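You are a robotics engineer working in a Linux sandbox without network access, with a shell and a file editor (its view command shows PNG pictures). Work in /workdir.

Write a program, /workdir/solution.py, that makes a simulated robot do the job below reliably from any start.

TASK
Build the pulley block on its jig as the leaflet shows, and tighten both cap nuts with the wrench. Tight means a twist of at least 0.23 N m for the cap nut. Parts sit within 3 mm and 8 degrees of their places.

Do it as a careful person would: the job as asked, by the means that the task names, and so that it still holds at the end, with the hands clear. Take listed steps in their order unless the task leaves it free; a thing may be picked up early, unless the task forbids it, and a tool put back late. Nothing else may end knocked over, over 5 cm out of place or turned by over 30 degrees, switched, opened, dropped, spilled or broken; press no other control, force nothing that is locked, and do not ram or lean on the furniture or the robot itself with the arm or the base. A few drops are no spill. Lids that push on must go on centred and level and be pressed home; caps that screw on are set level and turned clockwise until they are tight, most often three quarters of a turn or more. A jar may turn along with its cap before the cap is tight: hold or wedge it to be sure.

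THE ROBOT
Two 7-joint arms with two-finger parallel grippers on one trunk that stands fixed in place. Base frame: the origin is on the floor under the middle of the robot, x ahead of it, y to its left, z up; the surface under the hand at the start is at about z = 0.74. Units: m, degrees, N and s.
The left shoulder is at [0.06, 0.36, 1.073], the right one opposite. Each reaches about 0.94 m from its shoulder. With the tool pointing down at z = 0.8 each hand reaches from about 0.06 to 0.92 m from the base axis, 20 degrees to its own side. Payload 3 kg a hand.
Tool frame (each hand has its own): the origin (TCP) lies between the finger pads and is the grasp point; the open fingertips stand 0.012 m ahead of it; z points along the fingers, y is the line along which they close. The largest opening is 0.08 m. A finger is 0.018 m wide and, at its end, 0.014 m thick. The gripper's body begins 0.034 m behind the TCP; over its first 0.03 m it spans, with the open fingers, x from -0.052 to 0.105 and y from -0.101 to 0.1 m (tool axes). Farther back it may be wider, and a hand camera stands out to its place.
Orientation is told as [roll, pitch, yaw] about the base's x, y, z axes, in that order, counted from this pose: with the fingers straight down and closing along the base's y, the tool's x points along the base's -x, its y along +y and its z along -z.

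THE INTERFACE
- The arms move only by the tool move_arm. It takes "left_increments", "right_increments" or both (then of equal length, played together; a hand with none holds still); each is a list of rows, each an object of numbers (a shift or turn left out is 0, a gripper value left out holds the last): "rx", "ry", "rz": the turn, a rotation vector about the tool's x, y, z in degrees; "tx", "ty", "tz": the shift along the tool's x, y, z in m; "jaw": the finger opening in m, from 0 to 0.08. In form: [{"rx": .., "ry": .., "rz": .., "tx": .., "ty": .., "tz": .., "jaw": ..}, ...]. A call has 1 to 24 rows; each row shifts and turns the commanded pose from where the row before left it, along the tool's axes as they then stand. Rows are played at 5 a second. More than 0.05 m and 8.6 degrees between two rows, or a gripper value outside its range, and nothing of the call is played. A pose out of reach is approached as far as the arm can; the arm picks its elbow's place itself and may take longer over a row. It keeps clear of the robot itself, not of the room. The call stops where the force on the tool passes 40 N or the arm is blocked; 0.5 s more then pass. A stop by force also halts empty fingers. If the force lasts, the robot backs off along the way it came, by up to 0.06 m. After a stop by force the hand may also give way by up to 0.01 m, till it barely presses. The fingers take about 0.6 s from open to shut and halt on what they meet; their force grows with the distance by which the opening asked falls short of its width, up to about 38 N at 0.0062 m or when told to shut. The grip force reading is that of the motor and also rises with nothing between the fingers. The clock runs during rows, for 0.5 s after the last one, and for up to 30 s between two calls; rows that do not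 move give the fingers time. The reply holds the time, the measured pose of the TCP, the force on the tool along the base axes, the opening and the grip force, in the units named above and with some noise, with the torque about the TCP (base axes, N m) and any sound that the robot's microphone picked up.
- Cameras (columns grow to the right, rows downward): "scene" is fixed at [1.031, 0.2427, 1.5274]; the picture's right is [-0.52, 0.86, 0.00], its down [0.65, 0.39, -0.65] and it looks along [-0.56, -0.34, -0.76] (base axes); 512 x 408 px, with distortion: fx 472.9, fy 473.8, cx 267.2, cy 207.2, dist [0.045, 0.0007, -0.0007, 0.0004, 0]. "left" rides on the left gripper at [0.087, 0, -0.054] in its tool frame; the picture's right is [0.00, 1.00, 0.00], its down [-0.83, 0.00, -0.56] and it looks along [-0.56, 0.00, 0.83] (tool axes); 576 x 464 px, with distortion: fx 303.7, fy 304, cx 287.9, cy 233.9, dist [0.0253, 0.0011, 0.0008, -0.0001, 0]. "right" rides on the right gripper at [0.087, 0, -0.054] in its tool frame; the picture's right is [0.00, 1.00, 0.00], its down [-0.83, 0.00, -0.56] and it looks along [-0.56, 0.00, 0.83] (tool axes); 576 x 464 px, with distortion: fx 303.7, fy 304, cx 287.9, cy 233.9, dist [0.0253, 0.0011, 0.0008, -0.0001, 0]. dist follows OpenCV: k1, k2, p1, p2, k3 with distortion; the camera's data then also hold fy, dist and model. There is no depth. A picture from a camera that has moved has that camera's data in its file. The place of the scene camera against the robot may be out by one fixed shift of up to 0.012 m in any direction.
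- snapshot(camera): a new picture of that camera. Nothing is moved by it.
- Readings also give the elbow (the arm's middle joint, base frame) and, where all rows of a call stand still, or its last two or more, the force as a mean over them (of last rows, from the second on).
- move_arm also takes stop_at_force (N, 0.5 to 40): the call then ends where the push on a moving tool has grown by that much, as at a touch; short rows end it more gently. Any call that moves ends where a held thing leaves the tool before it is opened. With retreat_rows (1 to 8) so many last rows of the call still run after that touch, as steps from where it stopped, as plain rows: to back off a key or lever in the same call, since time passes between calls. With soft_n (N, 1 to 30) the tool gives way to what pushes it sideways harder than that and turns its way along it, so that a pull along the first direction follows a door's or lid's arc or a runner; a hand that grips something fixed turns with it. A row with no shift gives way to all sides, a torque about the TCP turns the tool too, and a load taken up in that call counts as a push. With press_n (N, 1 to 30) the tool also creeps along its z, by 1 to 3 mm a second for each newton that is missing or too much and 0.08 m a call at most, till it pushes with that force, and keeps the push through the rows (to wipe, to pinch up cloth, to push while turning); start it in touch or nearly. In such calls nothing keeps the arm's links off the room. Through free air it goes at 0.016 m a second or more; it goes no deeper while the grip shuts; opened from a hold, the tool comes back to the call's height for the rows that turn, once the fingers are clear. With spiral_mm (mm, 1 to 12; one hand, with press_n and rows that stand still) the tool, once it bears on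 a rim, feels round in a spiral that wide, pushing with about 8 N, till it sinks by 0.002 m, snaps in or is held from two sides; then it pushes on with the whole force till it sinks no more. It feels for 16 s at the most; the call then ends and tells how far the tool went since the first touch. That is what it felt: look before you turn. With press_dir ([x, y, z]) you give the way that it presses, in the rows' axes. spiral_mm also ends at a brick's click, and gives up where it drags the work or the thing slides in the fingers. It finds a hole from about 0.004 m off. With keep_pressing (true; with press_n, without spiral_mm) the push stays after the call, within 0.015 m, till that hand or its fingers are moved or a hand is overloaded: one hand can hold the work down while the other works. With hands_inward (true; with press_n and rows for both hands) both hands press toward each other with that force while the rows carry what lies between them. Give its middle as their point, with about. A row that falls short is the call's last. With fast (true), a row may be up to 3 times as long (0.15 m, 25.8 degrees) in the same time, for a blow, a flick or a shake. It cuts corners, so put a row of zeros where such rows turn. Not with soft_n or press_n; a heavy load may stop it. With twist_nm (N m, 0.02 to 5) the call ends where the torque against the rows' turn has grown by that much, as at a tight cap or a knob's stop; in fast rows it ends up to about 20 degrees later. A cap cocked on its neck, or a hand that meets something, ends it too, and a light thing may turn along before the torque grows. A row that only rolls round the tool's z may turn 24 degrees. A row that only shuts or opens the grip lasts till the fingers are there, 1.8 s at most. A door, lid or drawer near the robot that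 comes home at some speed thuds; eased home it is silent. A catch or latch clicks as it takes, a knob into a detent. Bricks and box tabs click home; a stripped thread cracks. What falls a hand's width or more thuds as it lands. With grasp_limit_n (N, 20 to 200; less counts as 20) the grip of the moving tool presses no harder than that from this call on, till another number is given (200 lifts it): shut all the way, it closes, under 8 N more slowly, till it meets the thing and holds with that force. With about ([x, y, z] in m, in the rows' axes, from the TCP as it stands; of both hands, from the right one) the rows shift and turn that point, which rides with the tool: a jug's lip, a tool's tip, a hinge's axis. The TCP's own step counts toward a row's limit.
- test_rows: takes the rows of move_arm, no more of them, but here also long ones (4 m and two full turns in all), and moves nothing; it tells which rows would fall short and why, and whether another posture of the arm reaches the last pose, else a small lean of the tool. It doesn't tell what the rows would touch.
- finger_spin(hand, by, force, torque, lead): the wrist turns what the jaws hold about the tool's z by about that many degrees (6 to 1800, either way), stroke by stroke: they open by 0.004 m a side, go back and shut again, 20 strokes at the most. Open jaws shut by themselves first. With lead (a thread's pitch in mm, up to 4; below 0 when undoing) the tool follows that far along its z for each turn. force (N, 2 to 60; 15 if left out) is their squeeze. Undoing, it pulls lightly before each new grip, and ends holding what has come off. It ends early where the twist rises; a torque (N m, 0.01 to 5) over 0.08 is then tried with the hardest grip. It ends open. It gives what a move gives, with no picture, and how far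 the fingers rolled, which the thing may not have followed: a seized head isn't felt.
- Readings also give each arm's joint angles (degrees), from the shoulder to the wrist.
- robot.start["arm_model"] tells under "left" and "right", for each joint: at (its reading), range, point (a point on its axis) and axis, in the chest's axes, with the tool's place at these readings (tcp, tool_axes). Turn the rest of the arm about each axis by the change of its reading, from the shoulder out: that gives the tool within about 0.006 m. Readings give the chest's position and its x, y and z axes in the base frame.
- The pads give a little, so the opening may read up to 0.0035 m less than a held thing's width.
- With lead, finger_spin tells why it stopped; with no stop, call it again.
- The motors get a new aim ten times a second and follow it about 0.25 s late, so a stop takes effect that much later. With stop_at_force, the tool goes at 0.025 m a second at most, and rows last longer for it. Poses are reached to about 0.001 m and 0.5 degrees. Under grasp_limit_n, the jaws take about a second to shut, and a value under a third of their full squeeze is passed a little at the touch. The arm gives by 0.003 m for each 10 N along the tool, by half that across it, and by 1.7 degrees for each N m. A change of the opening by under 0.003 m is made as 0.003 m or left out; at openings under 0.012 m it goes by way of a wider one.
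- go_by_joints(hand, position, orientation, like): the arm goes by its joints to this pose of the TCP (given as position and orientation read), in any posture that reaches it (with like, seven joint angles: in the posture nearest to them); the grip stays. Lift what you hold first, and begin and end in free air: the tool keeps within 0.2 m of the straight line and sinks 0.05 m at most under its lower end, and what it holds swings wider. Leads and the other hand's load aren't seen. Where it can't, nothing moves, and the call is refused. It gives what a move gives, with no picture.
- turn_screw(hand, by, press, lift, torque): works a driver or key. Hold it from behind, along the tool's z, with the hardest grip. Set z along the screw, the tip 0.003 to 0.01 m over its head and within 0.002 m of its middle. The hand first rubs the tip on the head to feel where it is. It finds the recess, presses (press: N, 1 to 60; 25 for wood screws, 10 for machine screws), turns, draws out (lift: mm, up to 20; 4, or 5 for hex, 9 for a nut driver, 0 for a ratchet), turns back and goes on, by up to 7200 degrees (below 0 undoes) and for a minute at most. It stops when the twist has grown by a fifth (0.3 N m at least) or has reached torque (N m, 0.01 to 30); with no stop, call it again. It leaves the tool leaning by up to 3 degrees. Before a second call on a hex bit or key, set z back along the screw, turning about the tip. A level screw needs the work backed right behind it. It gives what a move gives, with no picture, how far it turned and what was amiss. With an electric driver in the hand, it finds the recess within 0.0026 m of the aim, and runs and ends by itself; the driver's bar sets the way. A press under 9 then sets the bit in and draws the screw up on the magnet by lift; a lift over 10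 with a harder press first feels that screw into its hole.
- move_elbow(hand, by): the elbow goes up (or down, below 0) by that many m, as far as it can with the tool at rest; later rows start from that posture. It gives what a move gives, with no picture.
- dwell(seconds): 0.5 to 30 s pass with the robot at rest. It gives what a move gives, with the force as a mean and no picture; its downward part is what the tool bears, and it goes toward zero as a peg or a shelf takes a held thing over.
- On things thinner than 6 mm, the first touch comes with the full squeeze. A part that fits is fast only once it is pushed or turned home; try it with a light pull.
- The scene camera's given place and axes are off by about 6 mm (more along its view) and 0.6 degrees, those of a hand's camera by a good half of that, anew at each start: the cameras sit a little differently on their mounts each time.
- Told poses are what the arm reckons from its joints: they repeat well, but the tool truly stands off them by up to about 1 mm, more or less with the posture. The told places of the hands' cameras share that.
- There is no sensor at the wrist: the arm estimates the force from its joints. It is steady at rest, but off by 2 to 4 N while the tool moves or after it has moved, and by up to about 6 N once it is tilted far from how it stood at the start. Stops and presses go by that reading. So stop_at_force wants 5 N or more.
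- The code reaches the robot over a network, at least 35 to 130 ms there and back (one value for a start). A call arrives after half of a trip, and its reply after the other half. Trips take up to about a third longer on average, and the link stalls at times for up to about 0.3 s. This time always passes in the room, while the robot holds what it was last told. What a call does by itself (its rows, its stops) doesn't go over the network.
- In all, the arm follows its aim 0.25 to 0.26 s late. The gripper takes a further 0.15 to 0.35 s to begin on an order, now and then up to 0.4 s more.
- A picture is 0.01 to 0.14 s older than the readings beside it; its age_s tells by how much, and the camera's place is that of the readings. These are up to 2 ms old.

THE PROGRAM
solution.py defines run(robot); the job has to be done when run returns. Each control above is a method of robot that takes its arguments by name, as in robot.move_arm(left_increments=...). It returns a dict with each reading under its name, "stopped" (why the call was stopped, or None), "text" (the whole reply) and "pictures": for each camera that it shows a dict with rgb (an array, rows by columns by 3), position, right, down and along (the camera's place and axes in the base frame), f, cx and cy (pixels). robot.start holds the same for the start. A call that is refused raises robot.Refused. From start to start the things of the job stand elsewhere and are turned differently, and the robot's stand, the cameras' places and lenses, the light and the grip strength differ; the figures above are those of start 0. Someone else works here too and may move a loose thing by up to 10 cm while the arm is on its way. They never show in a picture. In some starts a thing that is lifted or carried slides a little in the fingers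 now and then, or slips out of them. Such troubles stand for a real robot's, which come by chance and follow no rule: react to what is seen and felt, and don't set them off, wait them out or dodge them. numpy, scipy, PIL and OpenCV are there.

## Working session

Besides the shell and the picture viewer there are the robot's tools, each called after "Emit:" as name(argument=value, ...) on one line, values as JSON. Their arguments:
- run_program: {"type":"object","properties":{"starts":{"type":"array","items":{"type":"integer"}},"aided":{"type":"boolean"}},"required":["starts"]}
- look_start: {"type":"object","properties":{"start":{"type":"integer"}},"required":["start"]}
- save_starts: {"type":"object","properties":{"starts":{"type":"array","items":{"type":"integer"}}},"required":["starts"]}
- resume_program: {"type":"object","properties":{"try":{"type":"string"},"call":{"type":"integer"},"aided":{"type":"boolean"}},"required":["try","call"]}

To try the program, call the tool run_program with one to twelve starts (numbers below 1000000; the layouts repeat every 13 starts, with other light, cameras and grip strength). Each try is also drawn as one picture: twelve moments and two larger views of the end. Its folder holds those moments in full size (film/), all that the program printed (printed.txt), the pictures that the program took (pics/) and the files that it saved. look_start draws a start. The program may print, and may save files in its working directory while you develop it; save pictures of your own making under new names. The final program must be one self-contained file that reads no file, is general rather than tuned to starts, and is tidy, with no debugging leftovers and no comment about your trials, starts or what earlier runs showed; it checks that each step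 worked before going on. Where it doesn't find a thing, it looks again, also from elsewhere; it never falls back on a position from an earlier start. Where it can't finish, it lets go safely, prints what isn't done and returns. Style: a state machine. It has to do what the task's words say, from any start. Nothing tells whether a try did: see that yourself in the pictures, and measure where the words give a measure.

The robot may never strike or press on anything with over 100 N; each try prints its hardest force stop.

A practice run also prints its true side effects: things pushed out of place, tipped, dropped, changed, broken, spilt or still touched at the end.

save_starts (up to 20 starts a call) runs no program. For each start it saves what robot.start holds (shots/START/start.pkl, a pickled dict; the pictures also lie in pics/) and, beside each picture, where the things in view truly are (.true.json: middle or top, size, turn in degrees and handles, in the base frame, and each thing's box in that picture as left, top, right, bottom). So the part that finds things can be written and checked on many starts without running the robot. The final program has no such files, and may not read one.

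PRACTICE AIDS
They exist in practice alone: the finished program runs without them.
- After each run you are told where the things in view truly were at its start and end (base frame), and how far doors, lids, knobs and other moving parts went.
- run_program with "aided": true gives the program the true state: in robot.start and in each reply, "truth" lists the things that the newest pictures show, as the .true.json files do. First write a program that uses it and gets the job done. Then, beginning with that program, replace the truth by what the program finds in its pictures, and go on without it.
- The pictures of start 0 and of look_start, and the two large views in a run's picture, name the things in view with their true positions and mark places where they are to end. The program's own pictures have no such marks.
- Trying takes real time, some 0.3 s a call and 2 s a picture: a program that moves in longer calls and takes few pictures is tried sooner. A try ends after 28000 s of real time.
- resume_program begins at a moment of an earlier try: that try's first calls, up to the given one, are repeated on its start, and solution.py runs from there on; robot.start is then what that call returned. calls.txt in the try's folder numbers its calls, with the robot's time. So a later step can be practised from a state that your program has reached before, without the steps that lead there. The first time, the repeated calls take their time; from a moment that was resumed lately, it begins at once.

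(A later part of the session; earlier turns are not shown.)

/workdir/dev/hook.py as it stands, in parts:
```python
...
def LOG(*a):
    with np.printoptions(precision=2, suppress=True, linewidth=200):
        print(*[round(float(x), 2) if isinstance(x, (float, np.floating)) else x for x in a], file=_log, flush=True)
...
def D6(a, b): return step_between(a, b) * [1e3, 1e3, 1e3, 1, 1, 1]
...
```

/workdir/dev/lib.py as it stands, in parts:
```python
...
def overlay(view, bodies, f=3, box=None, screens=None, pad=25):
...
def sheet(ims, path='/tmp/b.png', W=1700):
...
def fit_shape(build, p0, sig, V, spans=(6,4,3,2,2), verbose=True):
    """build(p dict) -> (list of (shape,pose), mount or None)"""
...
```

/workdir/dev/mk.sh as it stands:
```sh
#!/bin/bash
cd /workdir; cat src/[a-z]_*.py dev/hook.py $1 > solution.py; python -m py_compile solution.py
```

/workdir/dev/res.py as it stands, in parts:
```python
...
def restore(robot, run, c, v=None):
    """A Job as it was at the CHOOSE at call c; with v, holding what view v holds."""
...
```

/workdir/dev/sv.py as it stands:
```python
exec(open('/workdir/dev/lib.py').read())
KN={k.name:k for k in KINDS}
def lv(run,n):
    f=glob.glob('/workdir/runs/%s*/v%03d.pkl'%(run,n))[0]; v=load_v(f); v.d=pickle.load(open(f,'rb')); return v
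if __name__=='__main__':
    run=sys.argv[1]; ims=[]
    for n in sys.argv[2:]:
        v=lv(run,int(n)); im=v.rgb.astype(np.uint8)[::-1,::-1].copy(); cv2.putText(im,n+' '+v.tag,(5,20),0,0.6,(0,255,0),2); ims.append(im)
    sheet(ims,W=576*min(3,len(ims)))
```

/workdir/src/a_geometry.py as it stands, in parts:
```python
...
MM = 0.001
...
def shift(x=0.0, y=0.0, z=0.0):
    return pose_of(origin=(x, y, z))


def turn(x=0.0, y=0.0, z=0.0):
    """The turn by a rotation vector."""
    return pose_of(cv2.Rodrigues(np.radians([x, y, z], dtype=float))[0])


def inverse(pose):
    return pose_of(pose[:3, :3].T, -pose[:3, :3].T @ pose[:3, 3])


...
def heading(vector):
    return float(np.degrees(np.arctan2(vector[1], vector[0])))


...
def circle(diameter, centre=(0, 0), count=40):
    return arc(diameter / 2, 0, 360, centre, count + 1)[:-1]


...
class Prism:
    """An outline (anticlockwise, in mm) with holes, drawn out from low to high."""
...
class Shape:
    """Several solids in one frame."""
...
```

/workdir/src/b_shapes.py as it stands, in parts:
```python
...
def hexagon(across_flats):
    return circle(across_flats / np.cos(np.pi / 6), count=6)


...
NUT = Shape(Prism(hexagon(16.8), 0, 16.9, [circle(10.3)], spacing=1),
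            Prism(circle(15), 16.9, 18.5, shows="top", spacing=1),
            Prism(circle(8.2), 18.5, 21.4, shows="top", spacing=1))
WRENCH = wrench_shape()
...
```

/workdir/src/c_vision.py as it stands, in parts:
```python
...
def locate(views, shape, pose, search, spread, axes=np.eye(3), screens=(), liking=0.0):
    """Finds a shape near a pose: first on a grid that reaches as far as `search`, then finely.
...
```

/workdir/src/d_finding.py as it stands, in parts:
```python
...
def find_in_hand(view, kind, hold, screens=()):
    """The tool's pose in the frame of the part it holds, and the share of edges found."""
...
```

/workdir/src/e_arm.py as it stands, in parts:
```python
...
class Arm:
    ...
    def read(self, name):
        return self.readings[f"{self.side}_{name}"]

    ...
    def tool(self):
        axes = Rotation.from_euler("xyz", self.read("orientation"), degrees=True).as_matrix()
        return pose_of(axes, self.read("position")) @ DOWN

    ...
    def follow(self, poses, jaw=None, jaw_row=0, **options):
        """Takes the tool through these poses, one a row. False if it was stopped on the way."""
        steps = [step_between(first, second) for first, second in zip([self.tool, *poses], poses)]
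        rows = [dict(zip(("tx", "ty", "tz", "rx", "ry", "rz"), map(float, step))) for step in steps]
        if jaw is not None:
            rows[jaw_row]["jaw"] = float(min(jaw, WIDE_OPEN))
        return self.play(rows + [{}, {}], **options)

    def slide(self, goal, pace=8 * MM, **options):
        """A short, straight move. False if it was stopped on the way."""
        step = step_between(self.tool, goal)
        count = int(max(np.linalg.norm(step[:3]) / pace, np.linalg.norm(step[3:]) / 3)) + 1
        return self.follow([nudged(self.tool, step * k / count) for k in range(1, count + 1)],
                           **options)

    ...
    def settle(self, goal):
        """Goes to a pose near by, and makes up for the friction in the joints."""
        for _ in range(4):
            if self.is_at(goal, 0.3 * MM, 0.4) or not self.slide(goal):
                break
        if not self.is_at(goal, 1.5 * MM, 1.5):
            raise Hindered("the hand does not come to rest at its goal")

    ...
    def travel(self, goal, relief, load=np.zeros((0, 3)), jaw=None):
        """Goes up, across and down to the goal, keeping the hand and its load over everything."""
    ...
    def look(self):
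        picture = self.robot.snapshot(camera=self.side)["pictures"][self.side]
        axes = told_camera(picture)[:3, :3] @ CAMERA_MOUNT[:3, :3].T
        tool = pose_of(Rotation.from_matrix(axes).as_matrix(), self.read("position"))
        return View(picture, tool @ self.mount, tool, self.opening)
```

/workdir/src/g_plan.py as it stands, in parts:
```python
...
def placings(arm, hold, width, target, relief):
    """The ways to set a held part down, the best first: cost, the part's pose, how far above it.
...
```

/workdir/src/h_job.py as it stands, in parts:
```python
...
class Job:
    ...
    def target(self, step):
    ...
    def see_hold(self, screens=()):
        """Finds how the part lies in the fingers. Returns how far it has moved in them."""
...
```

```bash
cd /workdir; cut -c1-240 runs/010_start0/log.txt | tail -18; echo; cut -c1-200 runs/009_start0/log.txt | tail -24; python dev/sv.py 016 2 3 4 12 13 14
```

```text
stage t 454.9 [0.3831, -0.0624, 0.7526] [0.0, 0.8, -179.6] F [-0.2, -0.7, 1.9] T [0.05, -0.18, -0.07] w 0.0181 38.1 STOP stopped in row 9 (right hand): the force on the tool changed by as much as was asked; the commanded pose now lies on th
[('cap nut', [0.832, -0.033, 0.748], 145.0, 90), ('wrench', [0.407, -0.064, 0.745], -178.0, 1)]
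grip t 461.9 [0.4283, -0.06, 0.7527] [0.0, 0.3, 180.0] F [-0.7, 0.7, 1.7] T [0.11, -0.16, 0.0] w 0.0169 37.6  ['stops so far: 1, the hardest at 40 N']
[('cap nut', [0.832, -0.033, 0.748], 145.0, 90), ('wrench', [0.407, -0.061, 0.745], -179.0, 1)]
lift t 464.4 [0.4291, -0.0604, 0.8825] [0.0, 0.3, 179.9] F [0.5, -0.1, -0.9] T [0.1, -0.15, -0.01] w 0.0169 37.8  ['stops so far: 1, the hardest at 40 N']
[('cap nut', [0.832, -0.033, 0.748], 145.0, 90), ('wrench', [0.408, -0.062, 0.875], -179.0, 1)]
over t 472.0 [0.578, -0.0631, 0.8404] [0.2, -0.5, 111.2] F [0.3, -0.9, -0.9] T [0.05, -0.12, -0.1] w 0.0169 38.6  ['stops so far: 1, the hardest at 40 N']
[('cap nut', [0.604, -0.13, 0.815], 141.0, 0), ('cap nut', [0.832, -0.033, 0.748], 145.0, 90), ('wrench', [0.569, -0.043, 0.833], 112.0, 0)]
down t 475.3 [0.5781, -0.0634, 0.82] [0.2, -0.5, 111.2] F [-0.5, 0.5, -1.0] T [-0.03, -0.26, 0.1] w 0.0169 38.9  ['stops so far: 1, the hardest at 40 N']
[('cap nut', [0.604, -0.13, 0.815], 141.0, 0), ('cap nut', [0.832, -0.033, 0.748], 145.0, 90), ('wrench', [0.569, -0.044, 0.812], 112.0, 0)]
[ 0.60397076 -0.13016517  0.81249959]
up t 477.9 [0.5783, -0.0635, 0.8595] [0.2, -0.5, 111.2] F [0.0, -0.7, -1.3] T [0.11, -0.09, 0.04] w 0.0169 38.0  ['stops so far: 1, the hardest at 40 N']
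over t 484.5 [0.5477, -0.0858, 0.8409] [-0.2, -0.3, 140.8] F [-1.2, 0.3, -0.4] T [-0.01, -0.29, -0.04] w 0.0169 37.5  ['stops so far: 1, the hardest at 40 N']
[('cap nut', [0.604, -0.13, 0.815], 141.0, 0), ('cap nut', [0.832, -0.033, 0.748], 145.0, 90), ('wrench', [0.53, -0.073, 0.833], 142.0, 0)]
down t 487.7 [0.5473, -0.085, 0.8196] [0.0, -0.5, 141.0] F [-0.7, 0.5, 0.5] T [0.09, -0.17, 0.07] w 0.0169 38.0  ['stops so far: 1, the hardest at 40 N']
[('cap nut', [0.604, -0.13, 0.815], 141.0, 0), ('cap nut', [0.832, -0.033, 0.748], 145.0, 90), ('wrench', [0.53, -0.072, 0.809], 142.0, 11)]
[ 0.6029454  -0.13006076  0.81209955]
up t 490.6 [0.5476, -0.0853, 0.8595] [0.0, -0.6, 140.9] F [0.0, 0.2, -0.7] T [0.11, -0.13, -0.12] w 0.0169 38.1  ['stops so far: 1, the hardest at 40 N']

[[ 0.99977459 -0.00912791  0.01916887  0.40532038]
 [-0.00348989 -0.96123569 -0.27570595 -0.1879702 ]
 [ 0.02094242  0.2755769  -0.96105088  0.7581974 ]
 [ 0.          0.          0.          1.        ]]
at t 446.5 [0.4054, -0.1891, 0.76] [16.0, 1.3, -179.8] F [-1.8, -1.8, 4.5] T [0.15, -0.06, 0.09] w 0.0274 0.0  ['stops so far: 1, the hardest at 40 N']
[('cap nut', [0.604, -0.13, 0.815], 141.0, 0), ('cap nut', [0.832, -0.033, 0.748], 145.0, 90), ('wrench', [0.385, -0.19, 0.755], -180.0, 2)]
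grip t 448.2 [0.4056, -0.1892, 0.7598] [16.1, 1.3, -179.8] F [-1.1, -1.4, 4.2] T [0.0, -0.04, 0.03] w 0.0166 37.4  ['stops so far: 1, the hardest at 40 N']
[('cap nut', [0.604, -0.13, 0.815], 141.0, 0), ('cap nut', [0.832, -0.033, 0.748], 145.0, 90), ('wrench', [0.385, -0.191, 0.755], -180.0, 2)]
lift t 450.6 [0.4045, -0.1694, 0.8885] [16.0, 1.3, -179.8] F [-0.9, 0.0, -0.5] T [-0.09, -0.16, 0.02] w 0.0165 38.0  ['stops so far: 1, the hardest at 40 N']
[('cap nut', [0.604, -0.13, 0.815], 141.0, 0), ('cap nut', [0.832, -0.033, 0.748], 145.0, 90), ('wrench', [0.384, -0.172, 0.883], -180.0, 2)]
over t 457.0 [0.5794, -0.0629, 0.84] [16.2, 0.3, 110.6] F [-1.3, -0.6, -0.3] T [-0.01, -0.29, 0.0] w 0.0165 37.8  ['stops so far: 1, the hardest at 40 N']
[('cap nut', [0.604, -0.13, 0.815], 141.0, 0), ('cap nut', [0.832, -0.033, 0.748], 145.0, 90), ('wrench', [0.57, -0.044, 0.835], 111.0, 2)]
stopped t 459.4 [0.5789, -0.0627, 0.8259] [16.2, 0.3, 110.6] F [-0.7, 0.0, -0.6] T [-0.02, -0.17, -0.09] w 0.005 38.3 STOP stopped in row 9 (right hand): the force on the tool changed by as much as wa
down t 459.4 [0.5789, -0.0627, 0.8259] [16.2, 0.3, 110.6] F [-0.7, 0.0, -0.6] T [-0.02, -0.17, -0.09] w 0.005 38.3 STOP stopped in row 9 (right hand): the force on the tool changed by as much as was a
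[('cap nut', [0.604, -0.13, 0.815], 141.0, 0), ('cap nut', [0.832, -0.033, 0.748], 145.0, 90), ('wrench', [0.567, -0.047, 0.807], 118.0, 75)]
[ 0.60350796 -0.13004999  0.81974884]
up t 462.3 [0.5796, -0.0625, 0.8664] [16.2, 0.3, 110.6] F [-0.5, -0.4, -0.4] T [-0.11, -0.11, -0.06] w 0.005 37.5  ['stops so far: 1, the hardest at 40 N']
over t 468.8 [0.5492, -0.0841, 0.8397] [16.0, 0.2, 140.2] F [-1.9, 0.6, 0.3] T [-0.07, -0.44, 0.01] w 0.005 38.0  ['stops so far: 1, the hardest at 40 N']
[('cap nut', [0.604, -0.13, 0.815], 141.0, 0), ('cap nut', [0.832, -0.033, 0.748], 145.0, 90), ('wrench', [0.531, -0.076, 0.821], 147.0, 75)]
down t 472.1 [0.5481, -0.0841, 0.8194] [15.8, 0.1, 140.7] F [-2.0, 0.4, 0.9] T [0.03, -0.35, 0.09] w 0.005 37.5  ['stops so far: 1, the hardest at 40 N']
[('cap nut', [0.604, -0.13, 0.815], 141.0, 0), ('cap nut', [0.832, -0.033, 0.748], 145.0, 90), ('wrench', [0.531, -0.077, 0.8], 148.0, 74)]
[ 0.60317828 -0.12997764  0.81299413]
up t 475.0 [0.5484, -0.0843, 0.8596] [15.8, 0.0, 140.7] F [-1.3, -0.1, -1.2] T [-0.07, -0.35, -0.02] w 0.005 38.0  ['stops so far: 1, the hardest at 40 N']
```

View /tmp/b.png

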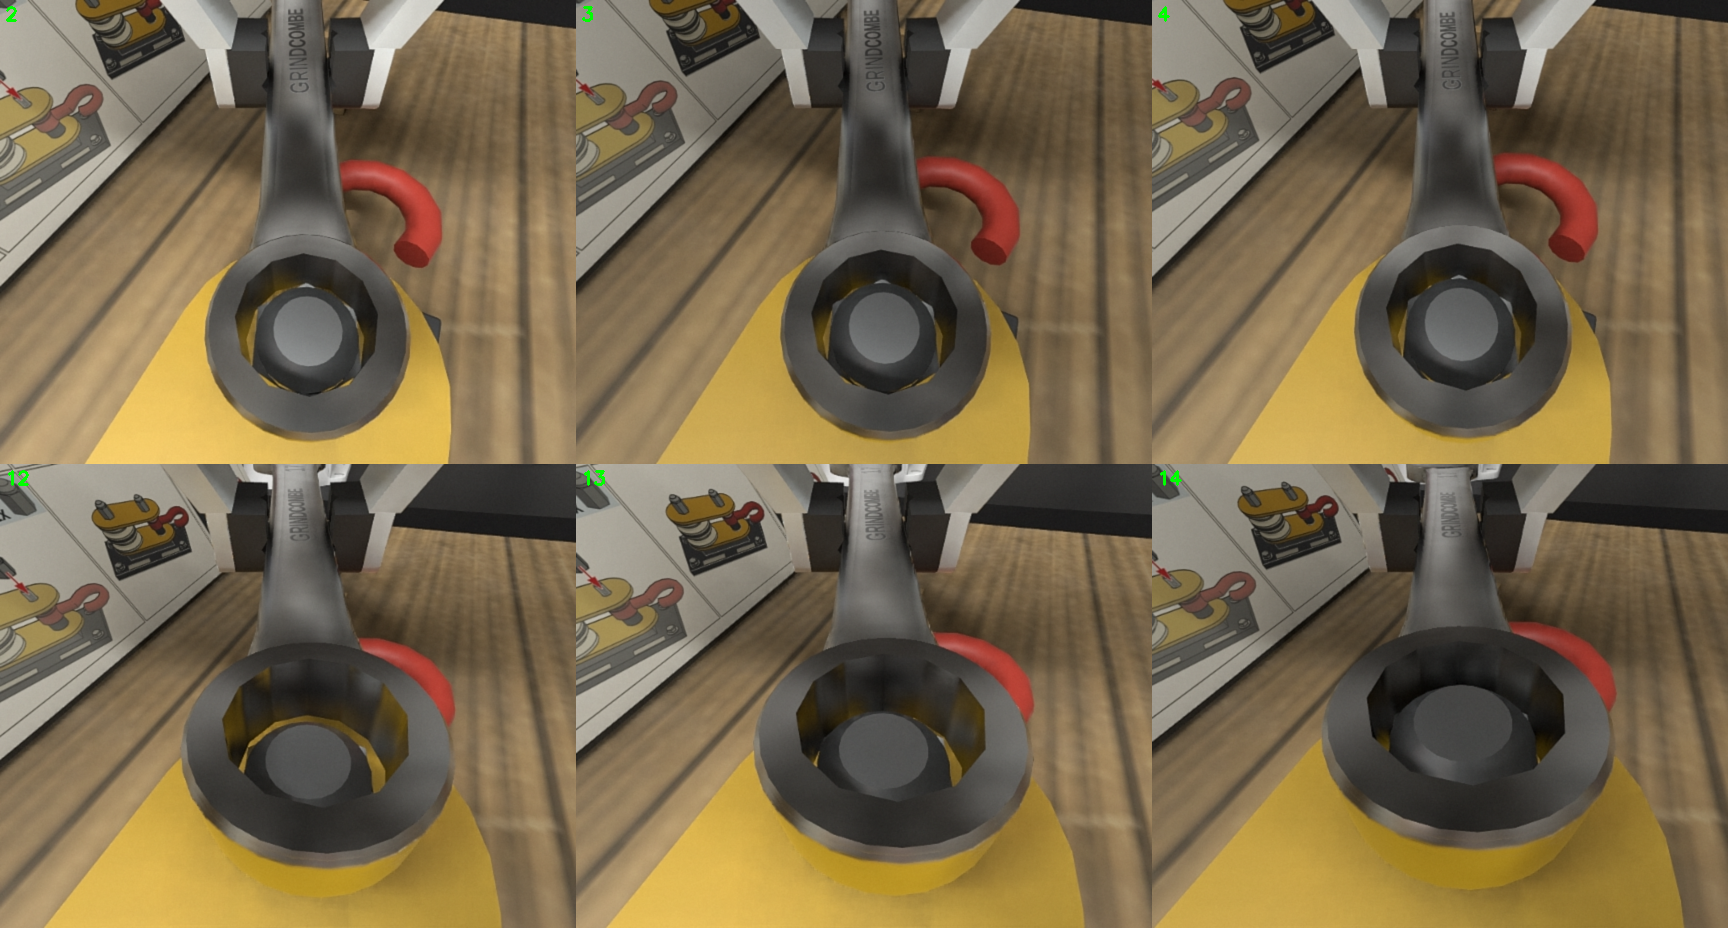

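```bash
cd /workdir; python - <<'E'
exec(open('/workdir/dev/sv.py').read().split("if __name__")[0])
v=lv('015',139); print([(t['name'],t['size']) for t in lv('015',134).truth+v.truth if 'nut' in t['name'] or 'wrench' in t['name']])
# nut geometry from the close views without the wrench
V=[lv('015',n) for n in (132,133)]; N=lv('015',134).d['mounted'][-1][1]
def build(p):
    S=Shape(Prism(hexagon(p['af']),0,p['h1'],spacing=.7),Prism(circle(p['d2']),p['h1'],p['h2'],shows='top',spacing=.7),Prism(circle(p['d3']),p['h2'],p['h3'],shows='top',spacing=.7))
    return [(S,shift(*N[:3,3])@shift(p['x']*MM,p['y']*MM,p['z']*MM)@turn(z=heading(N[:,0])+p['a']))],None
p=fit_shape(build,dict(af=16.8,h1=16.5,d2=16,h2=18,d3=11,h3=21.2,x=0,y=0,z=0,a=0),{'*':1,'a':3},V,spans=(3,2,2,2))
ims=[overlay(v,build(p)[0],f=8,pad=8) for v in V]+[overlay(v,[(NUT,N)],f=8,pad=8) for v in V[:1]]
sheet(ims,W=1600)
E
cat > dev/x1.py <<'E'
def run(robot):
    j = restore(robot, '015', 456, 139); arm = j.arm; step = j.steps[0]
    _, ring, _ = j.placings(j.target(step))[0]
    j.travel(shift(z=24 * MM) @ ring @ j.hold); j.see_hold()
    def see(tag):
        v = arm.look(); j.hold, _ = find_in_hand(v, wrench, j.hold)
        W = locate([v], WRENCH, v.tool @ inverse(j.hold), 0, [MM, MM, MM, 2, 3, 1], v.tool[:3, :3])[0]; j.hold = inverse(W) @ v.tool
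        LOG('TRY', tag, 'v%d' % v.n, D6(ring, W), 'F', np.array(arm.read('wrist_force')), [(t['yaw'], t['tilt']) for t in _truth[0] if 'wrench' in t['name'] or 'nut' in t['name']]); return W
    R = ring @ shift(-0.4 * MM, -0.4 * MM)
    for k in range(3):
        arm.settle(shift(z=15 * MM) @ R @ j.hold); see('over')
        poses = [shift(z=(12 - 2.5 * n / 22) * MM) @ R @ turn(z=30 * (n // 2)) @ shift(0.9 * MM * (-1) ** n) @ turn(z=-30 * (n // 2) + 2 * np.sin(n * 0.9)) @ j.hold for n in range(21)]
        arm.follow(poses + [shift(z=9.5 * MM) @ R @ j.hold]); W = see('wiggled')
        if W[2, 3] - ring[2, 3] < 11.5 * MM: break
    h = j.hold
    for z in (6, 3, 0):
        arm.slide(shift(z=z * MM) @ R @ h, pace=MM); see(z)
    h = j.hold
    for d in ((1.5, 0), (-1.5, 0), (0, 1.5), (0, -1.5), (0, 0)):
        arm.slide(R @ shift(d[0] * MM, d[1] * MM) @ h); see(d)
    for a in (4, 8, 12, 0, -4, -8, -12):
        arm.slide(R @ turn(z=a) @ h); see(a)
E
bash dev/mk.sh "dev/res.py dev/x1.py"
```

```text
[('cap nut', [0.017, 0.02, 0.021]), ('cap nut', [0.017, 0.02, 0.021]), ('wrench', [0.215, 0.039, 0.011]), ('cap nut', [0.017, 0.02, 0.021]), ('cap nut', [0.017, 0.02, 0.021]), ('wrench', [0.215, 0.039, 0.011])]
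{'af': 17.09, 'h1': 16.14, 'd2': 16.37, 'h2': 18.06, 'd3': 10.56, 'h3': 21.43, 'x': -0.05, 'y': 0.24, 'z': 0.72, 'a': -0.61} share 0.69 rms 0.21
```

View /tmp/b.png

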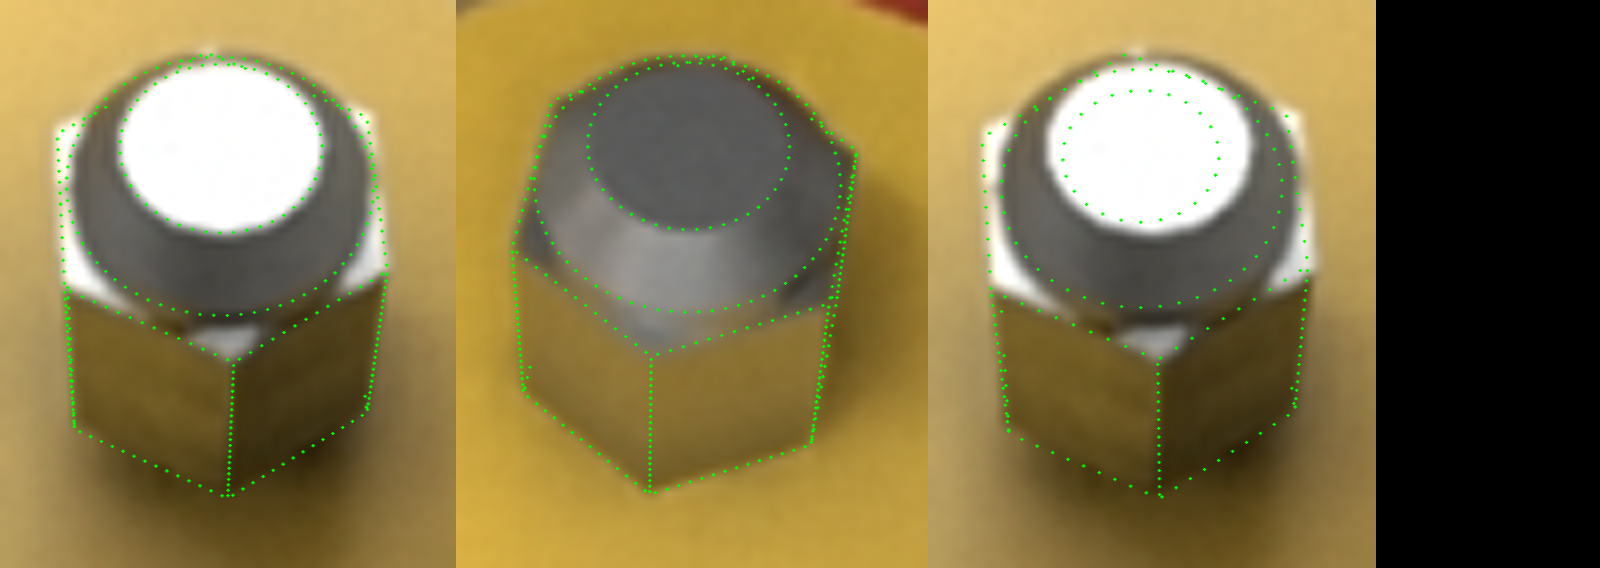

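Emit:
resume_program(try="015_start1", call=473, aided=true)

```text
start 1: the program ran to its end; ended at 1521 s after 39 calls; force stops 0; side effects: pb wrench is still touched; picture: runs/017_start1/film.png
truly, at the start (base frame, m): long axle sleeve middle [0.875, -0.053, 0.758], turned -159.0 degrees; nylon sheave middle [0.749, 0.01, 0.748], turned -25.0 degrees; short collar middle [0.545, -0.227, 0.746], turned 81.0 degrees; nylon sheave middle [0.627, -0.055, 0.748], turned 159.0 degrees; short collar middle [0.675, -0.233, 0.746], turned -40.0 degrees; divider disc middle [0.502, 0.0, 0.748], turned 175.0 degrees; cheek plate middle [0.34, 0.035, 0.752], turned 180.0 degrees; lifting hook middle [0.414, -0.098, 0.747], turned -162.0 degrees; cap nut middle [0.547, 0.092, 0.748], turned -121.0 degrees; cap nut middle [0.572, 0.044, 0.748], turned -176.0 degrees; leaflet middle [0.506, -0.37, 0.873], turned -177.0 degrees; wrench middle [0.385, -0.19, 0.755], turned -180.0 degrees
truly, at the end (base frame, m): nylon sheave middle [0.676, -0.131, 0.792], turned 155.0 degrees; nylon sheave middle [0.676, -0.131, 0.772], turned -24.0 degrees; short collar middle [0.604, -0.13, 0.77], turned 160.0 degrees; divider disc middle [0.676, -0.13, 0.782], turned 40.0 degrees; cheek plate middle [0.64, -0.13, 0.803], turned 0.0 degrees; lifting hook middle [0.566, -0.128, 0.782], turned -179.0 degrees; cap nut middle [0.604, -0.13, 0.815], turned 104.0 degrees; cap nut middle [0.676, -0.13, 0.816], turned 146.0 degrees; wrench middle [0.512, -0.149, 0.812], turned -169.0 degrees; leaflet middle [0.506, -0.37, 0.873], turned -177.0 degrees; red dripper middle [0.92, -0.03, 0.754], turned 180.0 degrees; ignition lead boot middle [0.565, -0.563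, 0.747], turned 180.0 degrees; ignition lead boot middle [0.625, -0.563, 0.747], turned 180.0 degrees
```

```bash
cd /workdir; ls runs | tail -2; grep -E "TRY|EXC|!" runs/017_start1/log.txt | cut -c1-200
```

```text
016_start1
017_start1
TRY over v1 [-0.43 -0.42 15.38 -0.79  0.54 -0.11] F [ 0.4 -0.4 -1. ] [(111.0, 0), (146.0, 0), (-156.0, 2)]
TRY wiggled v2 [-0.03 -0.29 11.14 -0.77  1.57 -0.14] F [ 1.2 -2.6 -0.6] [(113.0, 0), (146.0, 0), (-157.0, 2)]
TRY 6 v3 [-0.51 -0.3   5.85 -0.77 -0.02 -0.01] F [ 0.7 -3.7 -0.7] [(113.0, 0), (146.0, 0), (-156.0, 0)]
TRY 3 v4 [-0.2  -0.06  4.05  0.15  0.33  0.06] F [ 0.7 -4.   0.8] [(113.0, 0), (146.0, 0), (-156.0, 1)]
TRY 0 v5 [-0.17 -0.06  0.69  0.03  0.32  0.06] F [ 1.5 -3.5  0.8] [(113.0, 0), (146.0, 0), (-156.0, 1)]
TRY (1.5, 0) v6 [-0.04 -0.29 -0.39 -0.02  0.1   0.06] F [ 2.8 -3.   1.3] [(113.0, 0), (146.0, 0), (-156.0, 1)]
TRY (-1.5, 0) v7 [-0.16 -0.33 -0.5   0.01  0.02  0.04] F [ 0.4 -3.6  0.6] [(114.0, 0), (146.0, 0), (-156.0, 1)]
TRY (0, 1.5) v8 [-0.45 -0.32 -0.32  0.08 -0.15  0.29] F [-1.1 -2.  -0.6] [(114.0, 0), (146.0, 0), (-156.0, 1)]
TRY (0, -1.5) v9 [-0.22 -0.25 -0.19  0.05 -0.31 -0.59] F [ 0.8 -4.8 -1.5] [(113.0, 0), (146.0, 0), (-157.0, 1)]
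TRY (0, 0) v10 [-0.16 -0.28 -0.   -0.53  0.11 -0.21] F [ 0.1 -4.2 -0.9] [(113.0, 0), (146.0, 0), (-157.0, 0)]
TRY 4 v11 [-0.14 -0.09 -0.15  0.43 -0.21  4.1 ] F [-1.9 -2.8  0.3] [(117.0, 0), (146.0, 0), (-152.0, 1)]
TRY 8 v12 [-0.35 -0.33  0.04 -0.05 -0.29  7.79] F [-1.3 -5.9  0.1] [(121.0, 0), (146.0, 0), (-149.0, 0)]
TRY 12 v13 [-0.33 -0.24  0.03  0.36 -0.45 11.9 ] F [-1.8 -3.6  0.4] [(125.0, 0), (146.0, 0), (-144.0, 1)]
TRY 0 v14 [-0.33 -0.16 -0.17 -0.14 -0.22 -0.33] F [-0.9 -6.1 -3.3] [(114.0, 0), (146.0, 0), (-157.0, 0)]
TRY -4 v15 [-0.26 -0.14  0.01 -0.1   0.09 -3.76] F [ 0.5 -6.4 -2.3] [(111.0, 0), (146.0, 0), (-160.0, 0)]
TRY -8 v16 [-0.15 -0.09  0.04  0.    0.13 -8.26] F [ 0.9 -6.7 -2. ] [(108.0, 0), (146.0, 0), (-165.0, 0)]
TRY -12 v17 [ -0.03   0.05   0.04  -0.03   0.02 -12.17] F [ 2.6 -6.8 -2.7] [(104.0, 0), (146.0, 0), (-169.0, 0)]
```

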